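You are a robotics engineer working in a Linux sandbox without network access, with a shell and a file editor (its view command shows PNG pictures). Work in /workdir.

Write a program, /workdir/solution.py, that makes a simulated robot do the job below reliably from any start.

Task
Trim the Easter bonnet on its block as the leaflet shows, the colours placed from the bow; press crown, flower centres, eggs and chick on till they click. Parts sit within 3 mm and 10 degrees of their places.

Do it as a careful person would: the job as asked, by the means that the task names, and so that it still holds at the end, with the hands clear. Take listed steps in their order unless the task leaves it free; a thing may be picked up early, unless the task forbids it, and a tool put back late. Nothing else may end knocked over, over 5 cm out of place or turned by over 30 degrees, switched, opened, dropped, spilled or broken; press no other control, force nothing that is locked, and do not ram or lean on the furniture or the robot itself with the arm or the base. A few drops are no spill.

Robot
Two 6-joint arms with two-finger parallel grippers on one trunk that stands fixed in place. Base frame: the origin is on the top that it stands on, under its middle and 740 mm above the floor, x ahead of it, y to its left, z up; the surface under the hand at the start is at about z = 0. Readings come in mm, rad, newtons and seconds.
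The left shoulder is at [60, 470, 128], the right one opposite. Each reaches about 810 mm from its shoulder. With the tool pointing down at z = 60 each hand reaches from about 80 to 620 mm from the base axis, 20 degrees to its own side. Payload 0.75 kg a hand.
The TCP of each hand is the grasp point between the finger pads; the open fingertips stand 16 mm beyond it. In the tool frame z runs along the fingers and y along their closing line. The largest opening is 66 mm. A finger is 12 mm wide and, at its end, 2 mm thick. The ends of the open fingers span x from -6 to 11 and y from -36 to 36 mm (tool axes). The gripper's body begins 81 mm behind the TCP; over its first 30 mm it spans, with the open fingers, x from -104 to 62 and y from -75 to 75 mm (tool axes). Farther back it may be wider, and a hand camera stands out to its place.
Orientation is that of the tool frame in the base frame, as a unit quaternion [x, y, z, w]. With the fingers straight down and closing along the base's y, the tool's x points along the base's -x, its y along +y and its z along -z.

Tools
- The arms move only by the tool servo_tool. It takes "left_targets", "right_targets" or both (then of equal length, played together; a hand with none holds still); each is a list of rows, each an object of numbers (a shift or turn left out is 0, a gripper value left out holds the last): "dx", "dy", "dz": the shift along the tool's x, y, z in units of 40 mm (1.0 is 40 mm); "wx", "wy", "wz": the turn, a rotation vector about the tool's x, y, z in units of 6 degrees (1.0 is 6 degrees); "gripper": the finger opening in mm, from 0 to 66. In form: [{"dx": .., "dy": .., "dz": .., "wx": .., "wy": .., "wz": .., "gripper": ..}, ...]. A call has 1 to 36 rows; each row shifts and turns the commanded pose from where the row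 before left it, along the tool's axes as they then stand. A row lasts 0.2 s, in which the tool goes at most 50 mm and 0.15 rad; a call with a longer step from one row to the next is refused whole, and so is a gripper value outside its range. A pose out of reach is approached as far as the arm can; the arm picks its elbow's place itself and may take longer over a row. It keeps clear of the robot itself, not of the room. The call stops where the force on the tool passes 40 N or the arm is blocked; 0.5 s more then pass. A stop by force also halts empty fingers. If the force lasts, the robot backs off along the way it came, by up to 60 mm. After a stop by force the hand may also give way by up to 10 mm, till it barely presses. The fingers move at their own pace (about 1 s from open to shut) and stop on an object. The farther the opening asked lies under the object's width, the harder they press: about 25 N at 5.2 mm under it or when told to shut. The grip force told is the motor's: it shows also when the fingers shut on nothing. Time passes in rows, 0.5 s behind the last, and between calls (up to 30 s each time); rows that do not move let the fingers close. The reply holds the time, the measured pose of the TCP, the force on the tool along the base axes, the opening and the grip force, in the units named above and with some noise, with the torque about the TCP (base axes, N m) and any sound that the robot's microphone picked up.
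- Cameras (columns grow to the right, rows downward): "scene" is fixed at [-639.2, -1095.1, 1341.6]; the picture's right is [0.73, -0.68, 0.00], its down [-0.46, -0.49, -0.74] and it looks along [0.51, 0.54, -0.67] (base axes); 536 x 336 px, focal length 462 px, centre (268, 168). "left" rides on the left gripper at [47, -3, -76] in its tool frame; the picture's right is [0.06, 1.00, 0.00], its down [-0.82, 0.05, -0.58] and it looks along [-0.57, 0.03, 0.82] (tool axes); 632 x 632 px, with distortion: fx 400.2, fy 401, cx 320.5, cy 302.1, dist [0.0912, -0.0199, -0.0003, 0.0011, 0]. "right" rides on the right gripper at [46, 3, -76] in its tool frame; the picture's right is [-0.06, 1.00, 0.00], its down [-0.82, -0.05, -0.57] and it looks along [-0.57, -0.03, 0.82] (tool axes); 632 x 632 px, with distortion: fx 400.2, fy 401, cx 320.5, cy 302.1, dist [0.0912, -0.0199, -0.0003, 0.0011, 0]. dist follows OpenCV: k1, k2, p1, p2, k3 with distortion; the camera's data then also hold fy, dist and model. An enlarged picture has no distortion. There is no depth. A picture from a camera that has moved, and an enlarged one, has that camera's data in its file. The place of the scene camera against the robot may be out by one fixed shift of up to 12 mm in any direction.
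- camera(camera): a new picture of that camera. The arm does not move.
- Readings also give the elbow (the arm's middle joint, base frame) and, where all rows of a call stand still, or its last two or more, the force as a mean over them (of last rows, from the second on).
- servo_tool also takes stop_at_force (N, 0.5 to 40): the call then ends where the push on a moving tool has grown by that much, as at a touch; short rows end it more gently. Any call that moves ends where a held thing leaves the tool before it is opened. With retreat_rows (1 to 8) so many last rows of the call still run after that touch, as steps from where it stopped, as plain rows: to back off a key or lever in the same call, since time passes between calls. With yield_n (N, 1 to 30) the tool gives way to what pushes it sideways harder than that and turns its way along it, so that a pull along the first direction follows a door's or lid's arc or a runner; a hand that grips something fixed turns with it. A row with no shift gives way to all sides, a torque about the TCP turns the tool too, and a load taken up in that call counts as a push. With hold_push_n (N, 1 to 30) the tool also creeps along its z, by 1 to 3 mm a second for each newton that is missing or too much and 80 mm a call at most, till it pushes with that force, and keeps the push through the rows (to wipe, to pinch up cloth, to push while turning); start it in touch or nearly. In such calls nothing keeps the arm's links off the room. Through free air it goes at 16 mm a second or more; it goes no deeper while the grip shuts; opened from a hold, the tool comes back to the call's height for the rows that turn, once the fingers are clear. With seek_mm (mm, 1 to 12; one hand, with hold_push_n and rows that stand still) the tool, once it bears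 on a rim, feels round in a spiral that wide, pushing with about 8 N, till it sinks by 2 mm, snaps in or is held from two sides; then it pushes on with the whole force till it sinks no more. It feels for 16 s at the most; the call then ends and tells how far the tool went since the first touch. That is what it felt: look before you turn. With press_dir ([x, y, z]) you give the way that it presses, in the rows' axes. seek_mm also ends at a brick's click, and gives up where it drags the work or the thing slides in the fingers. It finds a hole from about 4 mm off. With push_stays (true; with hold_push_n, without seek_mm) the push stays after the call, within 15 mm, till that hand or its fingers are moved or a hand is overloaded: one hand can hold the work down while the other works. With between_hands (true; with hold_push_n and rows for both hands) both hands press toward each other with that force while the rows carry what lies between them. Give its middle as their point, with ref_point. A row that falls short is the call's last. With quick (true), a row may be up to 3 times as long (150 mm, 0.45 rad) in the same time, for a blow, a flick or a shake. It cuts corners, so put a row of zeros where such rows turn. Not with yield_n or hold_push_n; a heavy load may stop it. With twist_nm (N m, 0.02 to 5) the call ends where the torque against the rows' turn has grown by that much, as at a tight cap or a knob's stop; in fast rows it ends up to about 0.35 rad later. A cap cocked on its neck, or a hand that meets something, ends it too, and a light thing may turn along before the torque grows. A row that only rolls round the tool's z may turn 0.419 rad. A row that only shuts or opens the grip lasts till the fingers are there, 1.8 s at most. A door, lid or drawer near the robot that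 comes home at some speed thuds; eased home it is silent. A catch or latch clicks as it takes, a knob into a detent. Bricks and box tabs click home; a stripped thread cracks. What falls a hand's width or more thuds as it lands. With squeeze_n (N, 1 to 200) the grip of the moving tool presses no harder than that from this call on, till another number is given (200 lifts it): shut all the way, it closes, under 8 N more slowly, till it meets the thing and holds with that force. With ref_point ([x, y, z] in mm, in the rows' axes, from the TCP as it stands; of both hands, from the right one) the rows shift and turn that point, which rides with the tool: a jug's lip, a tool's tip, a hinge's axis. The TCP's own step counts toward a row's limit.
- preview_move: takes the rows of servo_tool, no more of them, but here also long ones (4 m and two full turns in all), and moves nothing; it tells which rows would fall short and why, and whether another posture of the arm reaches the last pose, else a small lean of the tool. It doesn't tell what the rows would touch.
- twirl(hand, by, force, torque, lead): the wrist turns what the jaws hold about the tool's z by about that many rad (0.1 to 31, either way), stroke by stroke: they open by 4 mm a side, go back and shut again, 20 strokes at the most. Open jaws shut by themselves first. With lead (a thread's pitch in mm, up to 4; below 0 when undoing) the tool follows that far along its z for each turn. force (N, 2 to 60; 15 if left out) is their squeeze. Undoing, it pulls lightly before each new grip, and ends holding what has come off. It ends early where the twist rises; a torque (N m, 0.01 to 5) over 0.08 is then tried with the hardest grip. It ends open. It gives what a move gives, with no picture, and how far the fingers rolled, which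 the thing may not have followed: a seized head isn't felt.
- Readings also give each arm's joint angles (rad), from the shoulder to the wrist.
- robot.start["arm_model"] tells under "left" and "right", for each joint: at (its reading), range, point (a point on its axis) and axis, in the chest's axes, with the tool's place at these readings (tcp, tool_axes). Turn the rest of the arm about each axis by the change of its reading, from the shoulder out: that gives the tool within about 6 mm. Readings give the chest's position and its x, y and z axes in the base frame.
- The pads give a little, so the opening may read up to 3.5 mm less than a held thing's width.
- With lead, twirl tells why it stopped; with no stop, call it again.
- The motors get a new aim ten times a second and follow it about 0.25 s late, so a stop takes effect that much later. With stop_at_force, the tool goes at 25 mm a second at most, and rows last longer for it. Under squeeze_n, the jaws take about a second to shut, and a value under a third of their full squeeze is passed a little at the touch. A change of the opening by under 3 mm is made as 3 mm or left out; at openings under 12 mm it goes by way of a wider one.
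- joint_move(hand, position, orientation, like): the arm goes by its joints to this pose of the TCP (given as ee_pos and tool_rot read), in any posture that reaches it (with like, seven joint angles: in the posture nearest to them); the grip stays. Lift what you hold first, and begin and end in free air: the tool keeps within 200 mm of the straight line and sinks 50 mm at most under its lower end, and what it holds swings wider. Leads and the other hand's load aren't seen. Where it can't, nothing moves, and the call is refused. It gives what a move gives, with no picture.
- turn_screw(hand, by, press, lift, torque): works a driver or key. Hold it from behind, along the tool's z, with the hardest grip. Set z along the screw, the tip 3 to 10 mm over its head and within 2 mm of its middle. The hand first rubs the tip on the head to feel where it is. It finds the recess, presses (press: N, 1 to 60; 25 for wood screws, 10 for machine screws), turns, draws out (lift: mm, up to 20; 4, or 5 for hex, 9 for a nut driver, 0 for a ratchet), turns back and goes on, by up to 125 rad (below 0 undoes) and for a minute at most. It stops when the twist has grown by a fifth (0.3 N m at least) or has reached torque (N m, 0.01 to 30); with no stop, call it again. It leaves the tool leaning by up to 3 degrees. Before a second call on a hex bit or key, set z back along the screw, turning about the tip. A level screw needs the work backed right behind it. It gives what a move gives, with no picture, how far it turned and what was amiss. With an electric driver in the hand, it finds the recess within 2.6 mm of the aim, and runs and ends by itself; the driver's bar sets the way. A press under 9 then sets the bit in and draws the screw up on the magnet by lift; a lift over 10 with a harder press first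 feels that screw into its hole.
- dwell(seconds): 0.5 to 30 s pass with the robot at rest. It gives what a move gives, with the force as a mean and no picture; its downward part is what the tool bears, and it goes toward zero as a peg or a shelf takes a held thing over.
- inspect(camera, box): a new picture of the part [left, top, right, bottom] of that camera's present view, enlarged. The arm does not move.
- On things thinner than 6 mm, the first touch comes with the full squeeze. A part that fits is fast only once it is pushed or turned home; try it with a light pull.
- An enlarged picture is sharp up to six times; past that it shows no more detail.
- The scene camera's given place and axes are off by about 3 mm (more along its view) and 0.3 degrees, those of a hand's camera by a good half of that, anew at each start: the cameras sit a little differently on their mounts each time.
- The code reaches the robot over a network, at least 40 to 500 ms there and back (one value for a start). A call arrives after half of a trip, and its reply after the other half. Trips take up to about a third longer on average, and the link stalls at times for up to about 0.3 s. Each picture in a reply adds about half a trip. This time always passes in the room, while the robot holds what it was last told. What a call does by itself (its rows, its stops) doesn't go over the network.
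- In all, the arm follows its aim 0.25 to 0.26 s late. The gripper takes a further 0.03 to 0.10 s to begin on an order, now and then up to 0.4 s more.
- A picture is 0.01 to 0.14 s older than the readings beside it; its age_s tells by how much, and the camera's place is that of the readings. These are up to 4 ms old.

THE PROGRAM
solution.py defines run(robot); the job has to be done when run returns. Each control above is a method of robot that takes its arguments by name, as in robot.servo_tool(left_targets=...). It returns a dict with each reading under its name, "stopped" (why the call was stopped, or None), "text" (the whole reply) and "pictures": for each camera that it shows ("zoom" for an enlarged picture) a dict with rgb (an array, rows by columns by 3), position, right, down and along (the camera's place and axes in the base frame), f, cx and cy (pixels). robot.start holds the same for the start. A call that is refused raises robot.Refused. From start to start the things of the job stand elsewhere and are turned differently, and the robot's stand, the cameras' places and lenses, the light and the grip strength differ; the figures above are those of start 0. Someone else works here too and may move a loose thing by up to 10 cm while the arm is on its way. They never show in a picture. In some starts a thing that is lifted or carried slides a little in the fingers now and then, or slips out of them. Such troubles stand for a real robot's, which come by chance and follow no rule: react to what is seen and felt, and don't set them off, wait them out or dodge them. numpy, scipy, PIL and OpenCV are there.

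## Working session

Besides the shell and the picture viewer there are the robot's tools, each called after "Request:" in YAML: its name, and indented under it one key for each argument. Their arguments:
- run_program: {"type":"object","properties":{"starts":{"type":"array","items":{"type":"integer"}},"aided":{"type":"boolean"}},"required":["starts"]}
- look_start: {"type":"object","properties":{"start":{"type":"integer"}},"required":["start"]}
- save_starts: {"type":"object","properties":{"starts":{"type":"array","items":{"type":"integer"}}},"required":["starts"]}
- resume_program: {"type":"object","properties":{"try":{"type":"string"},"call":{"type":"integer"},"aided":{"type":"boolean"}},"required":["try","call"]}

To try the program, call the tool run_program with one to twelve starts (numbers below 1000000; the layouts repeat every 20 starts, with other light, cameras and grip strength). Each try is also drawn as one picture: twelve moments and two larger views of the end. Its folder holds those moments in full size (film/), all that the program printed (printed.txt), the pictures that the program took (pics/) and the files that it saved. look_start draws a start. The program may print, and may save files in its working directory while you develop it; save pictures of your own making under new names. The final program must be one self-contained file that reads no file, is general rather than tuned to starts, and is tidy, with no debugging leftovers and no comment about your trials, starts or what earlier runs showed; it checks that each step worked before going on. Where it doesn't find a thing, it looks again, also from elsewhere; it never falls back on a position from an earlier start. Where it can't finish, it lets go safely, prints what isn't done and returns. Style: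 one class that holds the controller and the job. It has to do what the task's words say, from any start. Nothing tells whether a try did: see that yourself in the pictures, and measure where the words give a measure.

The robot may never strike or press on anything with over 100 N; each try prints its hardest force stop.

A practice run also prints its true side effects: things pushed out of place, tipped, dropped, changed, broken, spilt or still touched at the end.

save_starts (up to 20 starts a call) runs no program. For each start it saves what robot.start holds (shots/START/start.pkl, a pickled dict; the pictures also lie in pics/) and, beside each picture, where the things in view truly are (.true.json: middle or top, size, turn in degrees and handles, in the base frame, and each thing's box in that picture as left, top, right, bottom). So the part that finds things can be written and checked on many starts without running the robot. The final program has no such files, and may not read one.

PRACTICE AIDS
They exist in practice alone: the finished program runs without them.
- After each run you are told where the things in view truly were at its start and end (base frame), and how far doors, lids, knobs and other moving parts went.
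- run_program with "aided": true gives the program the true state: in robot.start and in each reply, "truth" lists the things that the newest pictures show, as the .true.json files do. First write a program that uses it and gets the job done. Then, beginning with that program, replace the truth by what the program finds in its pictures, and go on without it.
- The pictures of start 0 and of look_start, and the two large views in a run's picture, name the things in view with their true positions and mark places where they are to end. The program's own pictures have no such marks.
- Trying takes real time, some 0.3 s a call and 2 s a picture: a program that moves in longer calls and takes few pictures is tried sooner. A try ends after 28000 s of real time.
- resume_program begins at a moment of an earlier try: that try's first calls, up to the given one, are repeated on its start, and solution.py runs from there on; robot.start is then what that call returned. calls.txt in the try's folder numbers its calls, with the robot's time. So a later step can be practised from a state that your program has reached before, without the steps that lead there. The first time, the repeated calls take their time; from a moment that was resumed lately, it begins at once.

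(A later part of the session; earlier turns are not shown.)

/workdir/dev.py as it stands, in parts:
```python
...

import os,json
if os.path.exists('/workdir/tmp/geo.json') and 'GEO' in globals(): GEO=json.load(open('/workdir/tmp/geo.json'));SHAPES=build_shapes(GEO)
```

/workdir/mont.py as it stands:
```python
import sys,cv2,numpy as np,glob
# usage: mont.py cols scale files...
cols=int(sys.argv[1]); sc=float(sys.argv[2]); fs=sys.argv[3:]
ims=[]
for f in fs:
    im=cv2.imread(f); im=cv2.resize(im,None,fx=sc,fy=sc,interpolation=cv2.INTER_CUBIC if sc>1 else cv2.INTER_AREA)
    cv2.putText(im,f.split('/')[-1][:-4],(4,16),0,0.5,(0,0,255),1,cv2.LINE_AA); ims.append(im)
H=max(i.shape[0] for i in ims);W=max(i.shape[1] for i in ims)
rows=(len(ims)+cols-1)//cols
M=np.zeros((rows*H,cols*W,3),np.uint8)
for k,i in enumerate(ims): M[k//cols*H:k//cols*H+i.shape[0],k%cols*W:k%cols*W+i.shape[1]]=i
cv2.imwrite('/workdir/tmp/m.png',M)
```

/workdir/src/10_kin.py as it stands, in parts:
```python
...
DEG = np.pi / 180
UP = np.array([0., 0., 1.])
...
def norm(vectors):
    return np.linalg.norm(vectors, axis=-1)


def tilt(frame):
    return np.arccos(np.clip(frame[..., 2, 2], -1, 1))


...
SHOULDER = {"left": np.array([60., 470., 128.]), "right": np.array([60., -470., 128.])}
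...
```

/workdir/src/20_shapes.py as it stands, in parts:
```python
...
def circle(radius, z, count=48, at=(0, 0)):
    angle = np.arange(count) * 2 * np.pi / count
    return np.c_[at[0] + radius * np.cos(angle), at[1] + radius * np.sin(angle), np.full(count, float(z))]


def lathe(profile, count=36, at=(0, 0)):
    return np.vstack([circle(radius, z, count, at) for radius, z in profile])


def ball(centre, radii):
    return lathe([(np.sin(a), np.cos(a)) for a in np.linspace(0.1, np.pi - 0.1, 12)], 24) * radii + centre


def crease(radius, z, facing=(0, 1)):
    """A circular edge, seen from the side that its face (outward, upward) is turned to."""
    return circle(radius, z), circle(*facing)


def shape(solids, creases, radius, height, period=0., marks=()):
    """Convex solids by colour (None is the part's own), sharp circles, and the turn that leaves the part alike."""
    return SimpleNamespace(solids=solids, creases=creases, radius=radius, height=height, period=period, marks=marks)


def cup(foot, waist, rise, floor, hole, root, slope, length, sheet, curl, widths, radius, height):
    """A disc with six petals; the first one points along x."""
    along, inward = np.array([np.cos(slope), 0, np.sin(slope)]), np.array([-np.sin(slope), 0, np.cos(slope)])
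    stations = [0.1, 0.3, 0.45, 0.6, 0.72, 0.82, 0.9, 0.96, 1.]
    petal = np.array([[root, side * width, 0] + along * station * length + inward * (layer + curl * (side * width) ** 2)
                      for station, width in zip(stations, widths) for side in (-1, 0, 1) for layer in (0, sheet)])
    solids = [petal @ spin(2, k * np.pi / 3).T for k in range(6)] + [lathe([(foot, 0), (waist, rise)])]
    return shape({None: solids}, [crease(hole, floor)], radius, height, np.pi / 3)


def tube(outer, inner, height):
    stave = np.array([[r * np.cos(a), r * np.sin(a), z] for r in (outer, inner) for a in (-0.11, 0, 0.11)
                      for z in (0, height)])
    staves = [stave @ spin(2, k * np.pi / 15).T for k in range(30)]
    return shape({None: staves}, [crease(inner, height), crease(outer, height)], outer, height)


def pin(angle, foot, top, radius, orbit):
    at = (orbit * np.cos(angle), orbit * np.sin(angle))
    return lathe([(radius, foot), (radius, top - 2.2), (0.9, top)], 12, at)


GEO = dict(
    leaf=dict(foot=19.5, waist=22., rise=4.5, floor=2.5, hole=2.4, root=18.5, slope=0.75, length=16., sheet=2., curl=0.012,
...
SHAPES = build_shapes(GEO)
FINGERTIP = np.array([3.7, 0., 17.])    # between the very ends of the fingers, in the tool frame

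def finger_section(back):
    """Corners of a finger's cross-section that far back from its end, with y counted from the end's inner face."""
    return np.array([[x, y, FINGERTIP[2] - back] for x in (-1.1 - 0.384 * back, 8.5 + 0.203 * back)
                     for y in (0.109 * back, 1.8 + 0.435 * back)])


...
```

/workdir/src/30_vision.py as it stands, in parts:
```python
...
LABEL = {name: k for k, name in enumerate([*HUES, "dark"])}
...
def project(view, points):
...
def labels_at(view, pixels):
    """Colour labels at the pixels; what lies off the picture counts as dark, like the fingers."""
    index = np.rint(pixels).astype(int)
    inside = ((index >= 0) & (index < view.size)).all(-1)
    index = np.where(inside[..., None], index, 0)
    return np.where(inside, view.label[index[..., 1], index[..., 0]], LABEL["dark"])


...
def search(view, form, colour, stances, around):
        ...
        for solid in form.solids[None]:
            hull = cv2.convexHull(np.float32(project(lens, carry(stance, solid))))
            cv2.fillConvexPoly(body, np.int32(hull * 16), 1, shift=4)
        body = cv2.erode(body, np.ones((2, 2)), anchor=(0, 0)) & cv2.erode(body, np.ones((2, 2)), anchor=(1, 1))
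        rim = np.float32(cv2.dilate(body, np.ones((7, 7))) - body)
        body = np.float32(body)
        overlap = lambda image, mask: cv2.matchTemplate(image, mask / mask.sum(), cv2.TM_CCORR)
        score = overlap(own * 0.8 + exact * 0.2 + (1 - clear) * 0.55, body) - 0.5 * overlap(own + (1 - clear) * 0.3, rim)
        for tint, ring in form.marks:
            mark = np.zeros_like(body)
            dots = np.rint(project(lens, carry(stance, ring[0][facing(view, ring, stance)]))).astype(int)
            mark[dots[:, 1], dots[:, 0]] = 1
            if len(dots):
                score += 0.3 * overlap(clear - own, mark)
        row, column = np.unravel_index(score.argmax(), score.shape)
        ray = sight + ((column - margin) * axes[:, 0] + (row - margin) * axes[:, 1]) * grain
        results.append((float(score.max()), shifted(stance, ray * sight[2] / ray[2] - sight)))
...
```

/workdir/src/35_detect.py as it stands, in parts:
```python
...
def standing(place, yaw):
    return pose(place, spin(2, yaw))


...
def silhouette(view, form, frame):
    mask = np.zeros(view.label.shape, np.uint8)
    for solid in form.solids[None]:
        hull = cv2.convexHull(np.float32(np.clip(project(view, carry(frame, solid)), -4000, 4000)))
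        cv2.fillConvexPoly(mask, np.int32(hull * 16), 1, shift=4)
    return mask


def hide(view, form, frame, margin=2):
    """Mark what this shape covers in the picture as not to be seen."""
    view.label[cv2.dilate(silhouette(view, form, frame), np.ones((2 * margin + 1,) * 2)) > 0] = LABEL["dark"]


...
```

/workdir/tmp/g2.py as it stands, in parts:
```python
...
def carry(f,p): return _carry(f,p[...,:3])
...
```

View /workdir/start0/pics/000_scene.png

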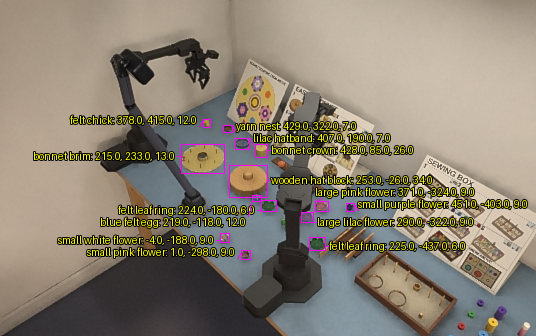

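```bash
cd /workdir; cat tmp/t8.py tmp/t9.py; cat exp/e7.py; ls runs/010_start0 | head -50; ls shots; cat runs/010_start0/calls.txt | head -8
```

```text
exec(open('/workdir/dev.py').read())
ims=[]
for k in range(10):
    run=f'010_start{k}';st,V,mounts=views_of(run);err,T=pickle.load(open(f'tmp/c2_{run}.pkl','rb'));place(V,mounts,err)
    t=time.time();H=chart_room(list(V.values()),T);print(time.time()-t)
    im=cv2.applyColorMap(np.uint8(np.clip(np.sqrt(H)*12,0,255)),cv2.COLORMAP_JET)
    for th in T: cv2.circle(im,tuple(int(v) for v in ((middle(th.kind,th.frame)[:2]-CORNER)/CELL)[::-1]),int(SHAPES[th.kind].radius/CELL),(255,255,255),1)
    ims.append(cv2.resize(im[::-1,::-1][10:350],None,fx=.8,fy=.8,interpolation=cv2.INTER_AREA))
sheet(ims,2)
exec(open('/workdir/dev.py').read())
ims=[]
for k in (1,2,4,6,8):
    run=f'010_start{k}';st,V,mounts=views_of(run);err,T=pickle.load(open(f'tmp/c2_{run}.pkl','rb'));place(V,mounts,err)
    by=[t for t in T if t.kind=='block'][0].frame[1,3]
    x,y=np.meshgrid(np.arange(560,450,-1.),np.arange(by+10,by-390,-1.),indexing='ij');row=[]
    for zz in(10,16,22):
        G=np.dstack([x,y,x*0+zz]);w=0;n=0
        for v in V.values():
            s=G-v.frame[:3,3];ok=(s@v.frame[:3,2]>.6*norm(s))&(v.frame[2,3]>.35*norm(s));u=project(v,G);l=labels_at(v,u);ok=(ok&(l!=LABEL['dark']))[...,None]
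            w=w+ok*(cv2.remap(v.rgb,*np.float32(np.moveaxis(u,-1,0)),1)[...,::-1] if zz==10 else 255.*(l==LABEL['wood'])[...,None]*np.ones(3));n=n+ok
        ims.append(np.uint8(np.clip(w/np.maximum(n,1),0,255)))
sheet(ims,3)
import pickle
np.set_printoptions(precision=2,suppress=True,linewidth=200)
class X:
    def __init__(s,robot):
        s.r=robot;s.last=robot.start;s.aim={h:s.q(h) for h in HANDS};s.log=[('start',{k:v for k,v in robot.start.items() if k!='pictures'})]
        s.bias=np.array([0,-9,0,0,0,0])/1e3;s.band=np.array([6,12,8,5,5,8])/1e3
    def q(s,h): return joints(h,pose(s.last[h+'_ee_pos'],Rotation.from_quat(s.last[h+'_tool_rot']).as_matrix()))
    def play(s,h,aims,tag='',**kw):
        for i in range(0,len(aims),36):
            A=np.array(aims[i:i+36]);T=links(h,np.vstack([s.aim[h],A]))[0];D=inv(T[:-1])@T[1:]
            V=np.c_[D[:,:3,3]/40,Rotation.from_matrix(D[:,:3,:3]).as_rotvec()/(6*DEG)]
            q0=s.q(h)
            s.last=s.r.servo_tool(**{h+'_targets':[dict(zip(['dx','dy','dz','wx','wy','wz'],map(float,v))) for v in V]},**kw)
            s.aim[h]=A[-1]
            if s.last['stopped']: print('STOP',tag,s.last['stopped']);s.aim[h]=s.q(h)
        s.log.append(('go',h,tag,np.array(aims),q0,s.q(h),s.last['time_s'],s.last['stopped'],s.last[h+'_force']))
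    def go(s,h,q,hold=1,relax=True,step=40,tag=''):
        q=np.array(q,float);q0=s.q(h);T=links(h,np.linspace(q0,q,11))[0];D=inv(T[:-1])@T[1:]
        n=int(np.ceil(10*max(norm(D[:,:3,3]).max()/step,Rotation.from_matrix(D[:,:3,:3]).magnitude().max()/.11,.01)))
        lead=s.band*np.clip((q-q0)/.0005,-1,1)
        s.play(h,[q0+(q-q0)*min(1,(i+1)/n)+s.bias+lead for i in range(n+hold)]+[q+s.bias]*relax,tag)
        s.log[-1]+=(q,)
    def pic(s,name,cam,box=None):
        r=s.r.camera(camera=cam) if box is None else s.r.inspect(camera=cam,box=[int(v) for v in box])
        p=list(r['pictures'].values())[0];cv2.imwrite(f'x_{name}.png',p['rgb'][:,:,::-1])
        s.log.append(('pic',name,cam,{k:v for k,v in p.items() if k!='rgb'},{k:v for k,v in s.last.items() if k not in('pictures','truth')},r.get('truth')))
    def dwell(s,h,t,tag):
        q0=s.q(h);s.last=s.r.dwell(seconds=t);s.log.append(('dwell',h,tag,s.aim[h],q0,s.q(h),s.last['time_s']))
def cfg(h,az,r,z,lean,roll,side=0):
    az*=DEG;T=pose([*(SHOULDER[h][:2]+r*np.array([np.cos(az),np.sin(az)])),z],spin(2,az)@spin(0,side*DEG)@downward(0,lean*DEG)@spin(2,roll*DEG))
    q=joints(h,T);assert (q>JOINT_LOW).all() and (q<JOINT_HIGH).all(),(q,az,r,z,lean);return q
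def run(robot):
    x=X(robot);rng=np.random.default_rng(0)
    x.go('right',cfg('right',0,300,300,0,0));x.go('left',cfg('left',-10,300,300,0,0))
    for h,sg in(('left',-1),('right',1)):
        V=[(10,300,310,-8,0,0),(35,290,310,-8,0,0),(60,300,300,-10,30,10),(85,330,290,-5,-30,-10),(85,460,230,0,60,0),(65,480,220,0,-70,20),(50,420,260,-5,-110,0),(45,380,250,-10,70,-25),(20,350,280,-5,120,0),(10,330,300,0,90,0),(10,400,260,-5,60,0),(40,460,260,25,0,0)]
        for k,(a,r,z,lean,roll,side) in enumerate(V):
            x.go(h,cfg(h,sg*a,r,z,lean,sg*roll,sg*side),hold=k%3,relax=False,tag='big');x.pic(f'{h[0]}{k:02d}',h)
        x.go(h,cfg(h,sg*10,300,300,0,0),tag='big')
    h='left'
    for r in(330,500):
        q=cfg(h,-55,r,140,0,20);x.go(h,q,tag='big');T=links(h,q)[0]
        x.dwell(h,2,'d');x.dwell(h,5,'d')
        for hold,relax in((0,0),(1,0),(0,1),(1,1),(2,1)):
            for d in([0,0,15],[0,0,0],[2,-1,0],[1,0,1],[0,0,0]):
                x.go(h,joints(h,shifted(T,d)),hold=hold,relax=relax,step=10,tag=f's{hold}{relax}')
        x.dwell(h,3,'d')
    pickle.dump(x.log,open('log.pkl','wb'))
calls.txt
film
film.png
log.pkl
pics
printed.txt
solution.py
x_l00.png
x_l01.png
x_l02.png
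x_l03.png
x_l04.png
x_l05.png
x_l06.png
x_l07.png
x_l08.png
x_l09.png
x_l10.png
x_l11.png
x_r00.png
x_r01.png
x_r02.png
x_r03.png
x_r04.png
x_r05.png
x_r06.png
x_r07.png
x_r08.png
x_r09.png
x_r10.png
x_r11.png
0
1
10
11
12
13
14
15
16
17
18
19
2
3
4
5
6
7
8
9
1 2.0 s servo_tool
2 3.7 s servo_tool
3 4.7 s servo_tool
4 4.8 s camera
5 6.6 s servo_tool
6 6.6 s camera
7 8.4 s servo_tool
8 8.5 s camera
```

```bash
cd /workdir; python mont.py 4 0.6 runs/010_start4/x_l0[0-7].png runs/010_start4/x_r0[1-4].png; cp tmp/m.png tmp/m0.png; python tmp/t8.py >/dev/null
```

```text
(no output)
```

View /workdir/tmp/m0.png

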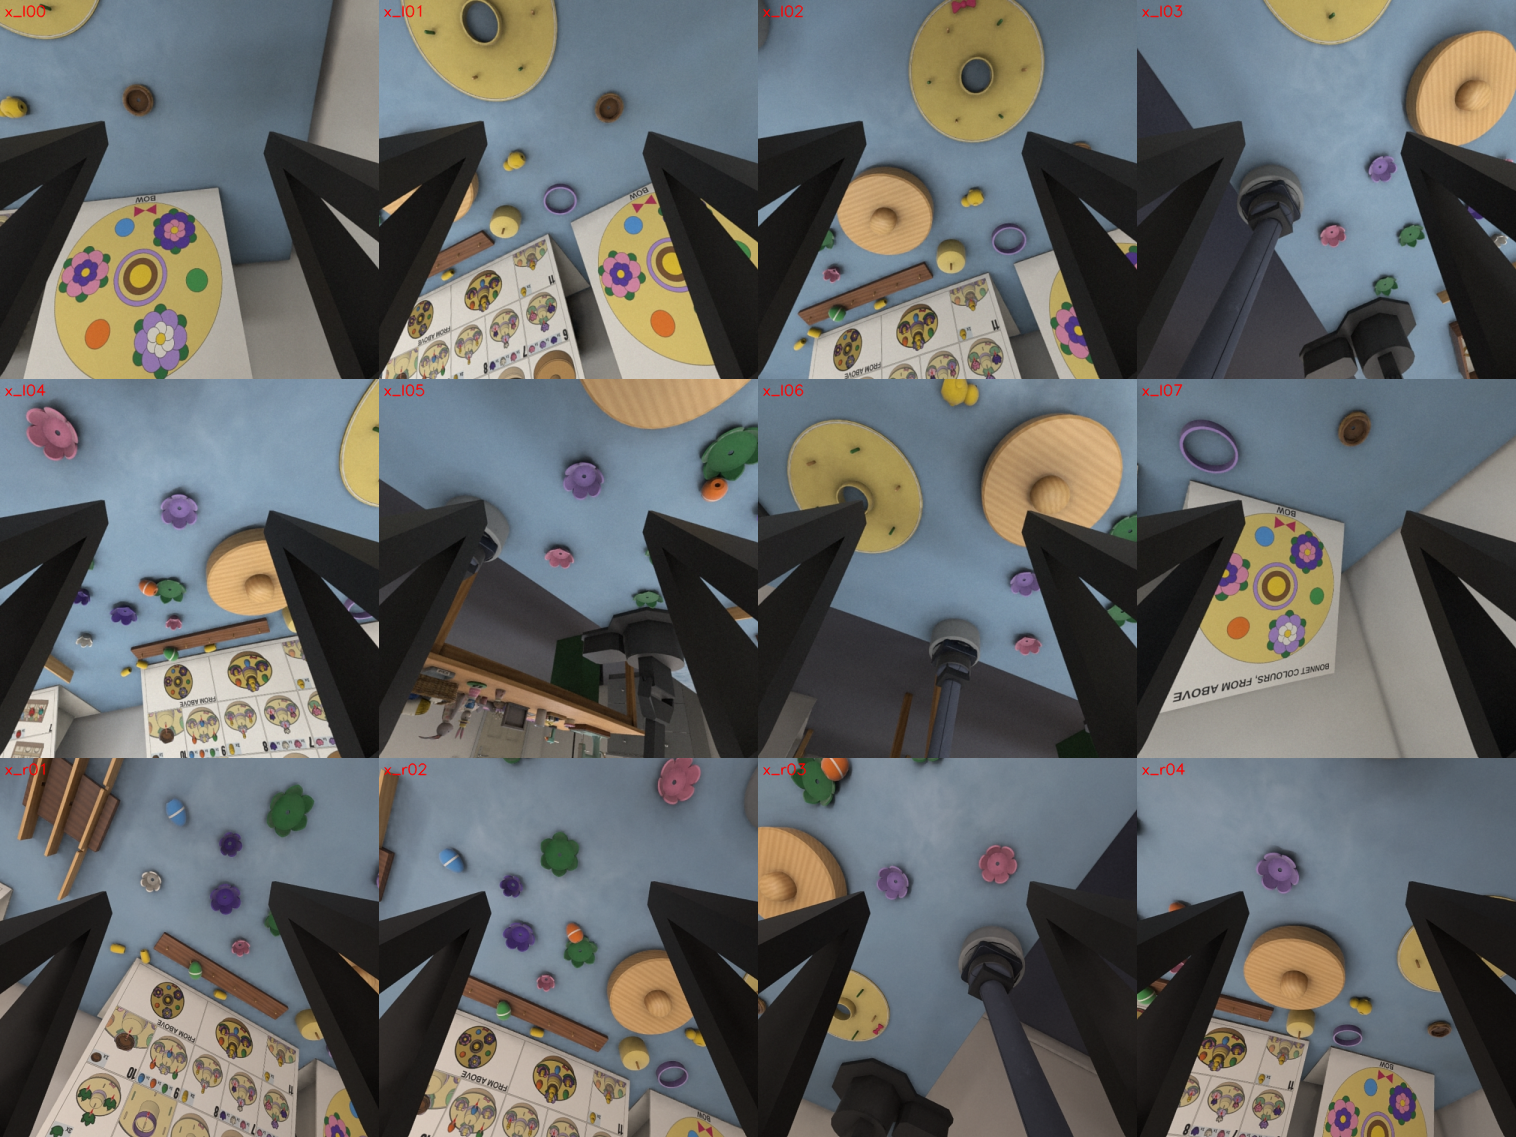

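View /workdir/tmp/m.png

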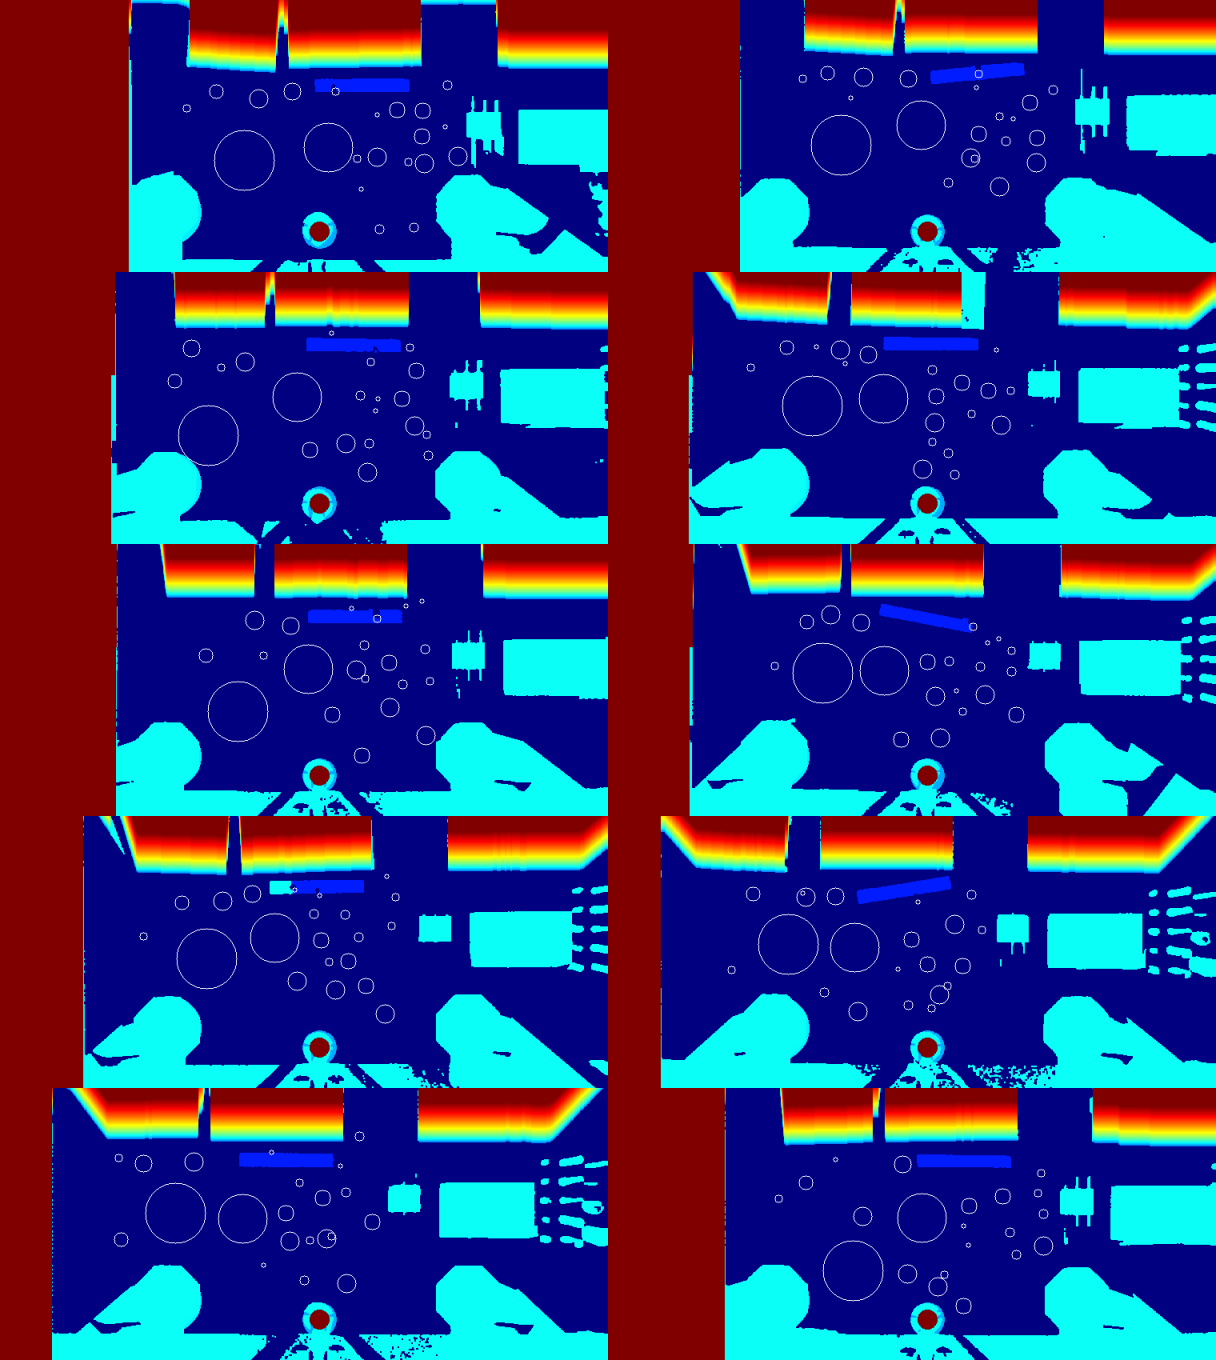

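```bash
cd /workdir; cp -r src tmp/src_old; python - <<'E'
import re
s=open('src/20_shapes.py').read()
a=s.index('GEO = dict(');b=s.index('FINGERTIP =')
new='''def bow_loop(side):
    return np.array([[83.2 + end * half, side * y, z] for end in (-1, 1) for half, y in ((5.4, 10.6), (1.8, 0)) for z in (2, 6.8)])


BLOCK_TOP, SHEET, FLOOR, CROWN_TOP, ORBIT = 39.5, 2.4, 1.8, 33.1, 66.
STEM_TOP, PEG_TOP, CROWN_PIN_TOP = 25., 19.7, 51.5
SHAPES = {
    "block": shape({None: [lathe([(78, 0), (78, 35.9), (74.4, BLOCK_TOP)], 120), lathe([(21.1, 40), (21.1, 55), (10, 67)])]},
                   [crease(76.2, 37.7)], 78., 67.),
    "brim": shape({None: [lathe([(95, 0), (95, SHEET)], 150)], "red": [bow_loop(-1), bow_loop(1)],
                   "darker": [pin((20 + 60 * k) * DEG, 6, STEM_TOP if k % 2 else PEG_TOP, ORBIT) for k in range(6)]},
                  [crease(21, 17.4), crease(23.5, 17.4)], 95., 26., 2 * np.pi),
    "crown": shape({None: [lathe([(27.5, 0), (27.5, 25.4), (25.4, CROWN_TOP)], 60)], "darker": [pin(0, 35, CROWN_PIN_TOP, 0)]},
                   [crease(25.4, CROWN_TOP)], 27.5, 52.),
    "band": tube(31.1, 28.2, 13.1),
    "leaf": cup([(19.5, 0), (22.3, 4.5)], 18.9, 0.739, 15.1, -0.004, [11.4, 11, 10.3, 8.9, 7.4, 5.7, 3.9, 2.1, 0.6], 30., 12.),
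    "large": cup([(13.5, 0), (17, 6)], 11.5, 0.842, 21.1, 0.004, [8.5, 9, 8.9, 10.3, 9.6, 8.3, 6.6, 4.5, 1.7], 25.5, 17.),
    "small": cup([(8.7, 0), (11, 6)], 8.2, 1.085, 17.9, 0.01, [5.3, 6.4, 5.8, 6.7, 6.2, 5.4, 4.3, 2.9, 1.1], 16.5, 17.),
    "centre": shape({None: [lathe([(6, 0), (7.3, 3.6), (7.8, 9.1), (8.1, 14.9), (7.9, 20.4), (6.6, 24)])]},
                    [crease(6.6, 24), crease(6, 0, (0, -1))], 8., 24.),
    "egg": shape({None: [lathe([(6.5, 0), (10, 3.4), (12.1, 8.1), (12.7, 13.6), (12.1, 18.7), (10.4, 23.8), (8.2, 28.2),
                                (5.5, 31.6), (0.2, 33.9)])]},
                 [crease(12.5, 13.5, (1, 0)), crease(12.5, 16, (1, 0)), crease(6.5, 0, (0, -1))], 12.7, 34.,
                 marks=[crease(12.5, 14.8, (1, 0))]),
    "nest": shape({None: [lathe([(17.9, 2.5), (21.8, 5.6), (22.4, 8), (19.2, 12.5)])]},
                  [crease(2.7, 2.1), crease(16.8, 12.5)], 22.5, 13.),
    "chick": shape({None: [lathe([(8, 0), (11.3, 3.5), (13.2, 9), (13.9, 15), (11.7, 21), (7, 26)]), ball([1.9, 0, 31.1], 9.4),
                           ball([0, 11.9, 14.5], [6.5, 2.2, 4.2]), ball([0, -11.9, 14.5], [6.5, 2.2, 4.2])]},
                   [crease(8, 0, (0, -1))], 13.5, 40., 2 * np.pi)}
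'''
s=s[:a]+new+s[b:]
s=s.replace("def cup(foot, waist, rise, floor, hole, root, slope, length, sheet, curl, widths, radius, height):","def cup(dish, root, slope, length, curl, widths, radius, height):")
s=s.replace("for layer in (0, sheet)","for layer in (0, 0.3)").replace("lathe([(foot, 0), (waist, rise)])","lathe(dish)").replace("crease(hole, floor)","crease(2.65, FLOOR)")
s=s.replace("def pin(angle, foot, top, radius, orbit):","def pin(angle, foot, top, orbit):").replace("lathe([(radius, foot), (radius, top - 2.2), (0.9, top)], 12, at)","lathe([(2, foot), (2, top - 2.2), (0.9, top)], 12, at)")
open('src/20_shapes.py','w').write(s)
s=open('src/30_vision.py').read()
s=s.replace("for tint, ring in form.marks:","for ring in form.marks:")
open('src/30_vision.py','w').write(s)
E
cat > src/40_space.py <<'E'
# ---------------------------------------------------------------- room to move

CELL, CORNER, CELLS = 2.5, np.array([-300., -900.]), (420, 760)
GRID = CORNER + CELL * np.stack(np.meshgrid(*map(np.arange, CELLS), indexing="ij"), -1)
TIERS = np.array([0, 5, 10, 17, 26, 40, 54, 68, 85, 105, 130, 170, 220, 290, 380, 600])
CLUTTER_HEIGHT, SLAT_HEIGHT, RACK_HEIGHT, RACK_PIN_HEIGHT = 68., 40., 10., 17.


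def paint(heights, points, height, combine=np.maximum):
    """Raise (or lower) the map to that height within the convex hull of the points."""
    hull = cv2.convexHull(np.float32((points[:, 1::-1] - CORNER[::-1]) / CELL))
    mask = cv2.fillConvexPoly(np.zeros(CELLS, np.uint8), np.int32(hull * 16), 1, shift=4) > 0
    heights[mask] = combine(heights[mask], height)


def smooth(mask, *passes):
    for operation, size in passes:
        mask = cv2.morphologyEx(np.uint8(mask), operation, np.ones(size))
    return mask > 0


def count_colours(views, things):
    """For each cell, in how many pictures it is bare, brown, anything but bare, behind a part, or wood a little higher up."""
    ground, counts = np.dstack([GRID, np.zeros(CELLS)]), np.zeros((6, *CELLS))
    for view in views:
        sight = ground - view.frame[:3, 3]
        steep = (sight @ view.frame[:3, 2] > 0.6 * norm(sight)) & (view.frame[2, 3] > 0.35 * norm(sight))
        pixels, masked = project(view, ground[steep]), SimpleNamespace(**{**vars(view), "label": view.label.copy()})
        for thing in things:
            hide(masked, SHAPES[thing.kind], thing.frame, 5)
        plain, labels = labels_at(view, pixels), labels_at(masked, pixels)
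        above = labels_at(masked, project(view, ground[steep] + UP * SLAT_HEIGHT / 2))
        counts[:, steep] += [plain == LABEL["table"], labels == LABEL["brown"], ~np.isin(labels, [LABEL["table"], LABEL["dark"]]),
                             labels != plain, above == LABEL["wood"], above != LABEL["dark"]]
    return counts


def chart_room(views, things):
    """Height map of all that isn't a part of the job, from where the pictures show bare table and where they don't."""
    bare, brown, other, shaded, wood, seen = count_colours(views, things)
    free = smooth((bare > 0.1 * other) | (shaded > 0) & (other == 0), (cv2.MORPH_OPEN, (2, 2)), (cv2.MORPH_CLOSE, (2, 2)))
    slats = smooth((wood > 0.6 * seen) & (wood > 1), (cv2.MORPH_OPEN, (2, 2)), (cv2.MORPH_DILATE, (5, 5)))
    heights = np.where(free, slats * SLAT_HEIGHT, CLUTTER_HEIGHT)
    strips = smooth((brown > 0.5 * other) & ~free, (cv2.MORPH_OPEN, (4, 4)), (cv2.MORPH_CLOSE, (1, 25)))
    count, blobs = cv2.connectedComponents(np.uint8(strips))
    for k in range(1, count):
        centre, sides, angle = cv2.minAreaRect(np.float32(GRID[blobs == k]))
        if 200 < max(sides) < 330 and 25 < min(sides) < 60 and centre[0] > 350:
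            rack = standing([*centre, 0], angle * DEG + np.pi / 2 * (sides[1] > sides[0]))
            corners = np.array([[x, y, 0] for x in (-1, 1) for y in (-1, 1)])
            paint(heights, carry(rack, corners * [310 - max(sides) / 2, 28, 0]), RACK_HEIGHT, np.minimum)
            paint(heights, carry(rack, corners * [149, 19, 0]), RACK_HEIGHT)
            for along in np.arange(-2.5, 3) * 51.6:
                paint(heights, carry(rack, circle(1.5, 0, 8, (along, 0))), RACK_PIN_HEIGHT)
    wall = smooth((heights >= CLUTTER_HEIGHT) & (GRID[..., 0] > 480), (cv2.MORPH_OPEN, (17, 5)))
    beyond = GRID[..., 0] - np.min(np.where(wall, GRID[..., 0], 750), 0)
    heights = np.where(beyond > -12, np.maximum(heights * (beyond < -5), 1.75 * (beyond + 16)), heights)
    heights[GRID[..., 1] > GRID[smooth(free, (cv2.MORPH_OPEN, (9, 9)))][:, 1].max()] = 900
    for centre, radius, height in (((0, 0), 45, 54), ((0, 0), 22, 900), (SHOULDER["left"], 62, 170), (SHOULDER["right"], 62, 170)):
        paint(heights, circle(radius, 0, at=centre), height)
    return heights


def distance_field(heights):
    """For each tier and cell, how far the nearest thing on the map is; below zero inside of one."""
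    level = []
    for tier in TIERS:
        solid = np.uint8(heights >= max(tier, 1))
        outside, inside = (cv2.distanceTransform(mask, cv2.DIST_L2, 5) for mask in (1 - solid, solid))
        level.append(CELL * np.minimum(outside - inside - 0.5 + solid, 100))
    return np.float32([np.min([level[k], *(np.hypot(np.maximum(level[j], 0), tier - TIERS[j]) for j in range(k))], 0)
                       for k, tier in enumerate(TIERS)])


def posts_of(thing):
    """Upright cylinders (x, y, radius, top) that hold the thing between them."""
    form = SHAPES[thing.kind]
    if tilt(thing.frame) > 0.5:
        rows = [(0, 0, form.radius, form.height * share) for share in (0.3, 0.5, 0.7)]
    elif thing.kind == "brim":
        rows = [(0, 0, 95, SHEET), (0, 0, 23.5, 17.4), (83, 0, 10, 7)]
        rows += [(*solid[-12:, :2].mean(0), 2.5, solid[-1, 2]) for solid in form.solids["darker"]]
    else:
        rows = {"block": [(0, 0, 78, BLOCK_TOP), (0, 0, 21, 67)], "crown": [(0, 0, 27.5, CROWN_TOP), (0, 0, 2.5, CROWN_PIN_TOP)]
                }.get(thing.kind, [(0, 0, form.radius, form.height)])
    rows = np.array(rows, float)
    tops = carry(thing.frame, rows[:, [0, 1, 3]])
    return np.c_[tops[:, :2], rows[:, 2], tops[:, 2] + rows[:, 2] * np.sin(tilt(thing.frame))]


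def hand_balls(opening):
    """Balls (x, y, z, radius) in the tool frame that cover the hand, with more to spare the farther back they are."""
    balls = [(51, 0, -82, 22), (0, 0, -130, 50), (0, 0, -200, 55)]
    for side in (-1, 1):
        for back in (0, 5, 11, 19, 30, 44):
            section = finger_section(back) + [0, opening / 2, 0]
            points = [*section[1::2], section[1::2].mean(0), *(section[::2] if back < 10 else [])]
            balls += [(x, side * y, z, 0.08 * back) for x, y, z in points]
        balls += [(x, side * (opening / 2 + 20), -52, 18) for x in (-16, 18)]
        balls += [(0, side * 55, -92, 32), (0, side * 18, -92, 32), (-81, side * 14, -119, 34)]
    return np.array(balls)


def clearance(room, points, radii=0.):
    """How far sets of balls stay off the things on the map, the posts and, unless they are tiny, the table."""
    cell = np.clip(np.rint((points[..., :2] - CORNER) / CELL).astype(int), 0, np.array(CELLS) - 1)
    level = np.interp(points[..., 2], TIERS[:-1], np.arange(len(TIERS) - 1))
    below, above = (room.field[level.astype(int) + k, cell[..., 0], cell[..., 1]] for k in (0, 1))
    free = np.minimum(below + (above - below) * (level % 1), points[..., 2] + 20 * (np.asarray(radii) < 3))
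    low, high = points.reshape(-1, 3).min(0) - 60, points.reshape(-1, 3).max(0) + 60
    for x, y, radius, top in room.posts:
        if low[0] - radius < x < high[0] + radius and low[1] - radius < y < high[1] + radius and top > low[2]:
            out, up = np.hypot(points[..., 0] - x, points[..., 1] - y) - radius, points[..., 2] - top
            free = np.minimum(free, np.where((out > 0) & (up > 0), np.hypot(out, up), np.maximum(out, up)))
    return np.min(free - radii, -1)
E
python - <<'E'
s=open('/workdir/src/35_detect.py').read()
s=s.replace('''    view.label[cv2.dilate(silhouette(view, form, frame), np.ones((2 * margin + 1,) * 2)) > 0] = LABEL["dark"]''','''    if (frame[:3, 3] - view.frame[:3, 3]) @ view.frame[:3, 2] > form.radius / 2:
        view.label[cv2.dilate(silhouette(view, form, frame), np.ones((2 * margin + 1,) * 2)) > 0] = LABEL["dark"]''')
open('/workdir/src/35_detect.py','w').write(s)
s=open('/workdir/dev.py').read()
s=s[:s.index('import os,json')]
open('/workdir/dev.py','w').write(s)
E
sed -i 's/t=time.time();H=chart_room(list(V.values()),T);print(time.time()-t)/t=time.time();H=chart_room(list(V.values()),T);t1=time.time();F=distance_field(H);print(t1-t,time.time()-t1);pickle.dump(H,open(f"tmp\/h_{run}.pkl","wb"))/' tmp/t8.py; python tmp/t8.py
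```

```text
2.250023126602173 0.662971019744873
1.9165890216827393 0.5123543739318848
1.869455099105835 0.5099189281463623
2.217454433441162 0.6470952033996582
2.3125836849212646 0.6875228881835938
1.5642247200012207 0.40149784088134766
1.5877151489257812 0.4951338768005371
2.3773396015167236 0.7608551979064941
1.8983948230743408 0.48177480697631836
2.4054036140441895 0.6922092437744141
```

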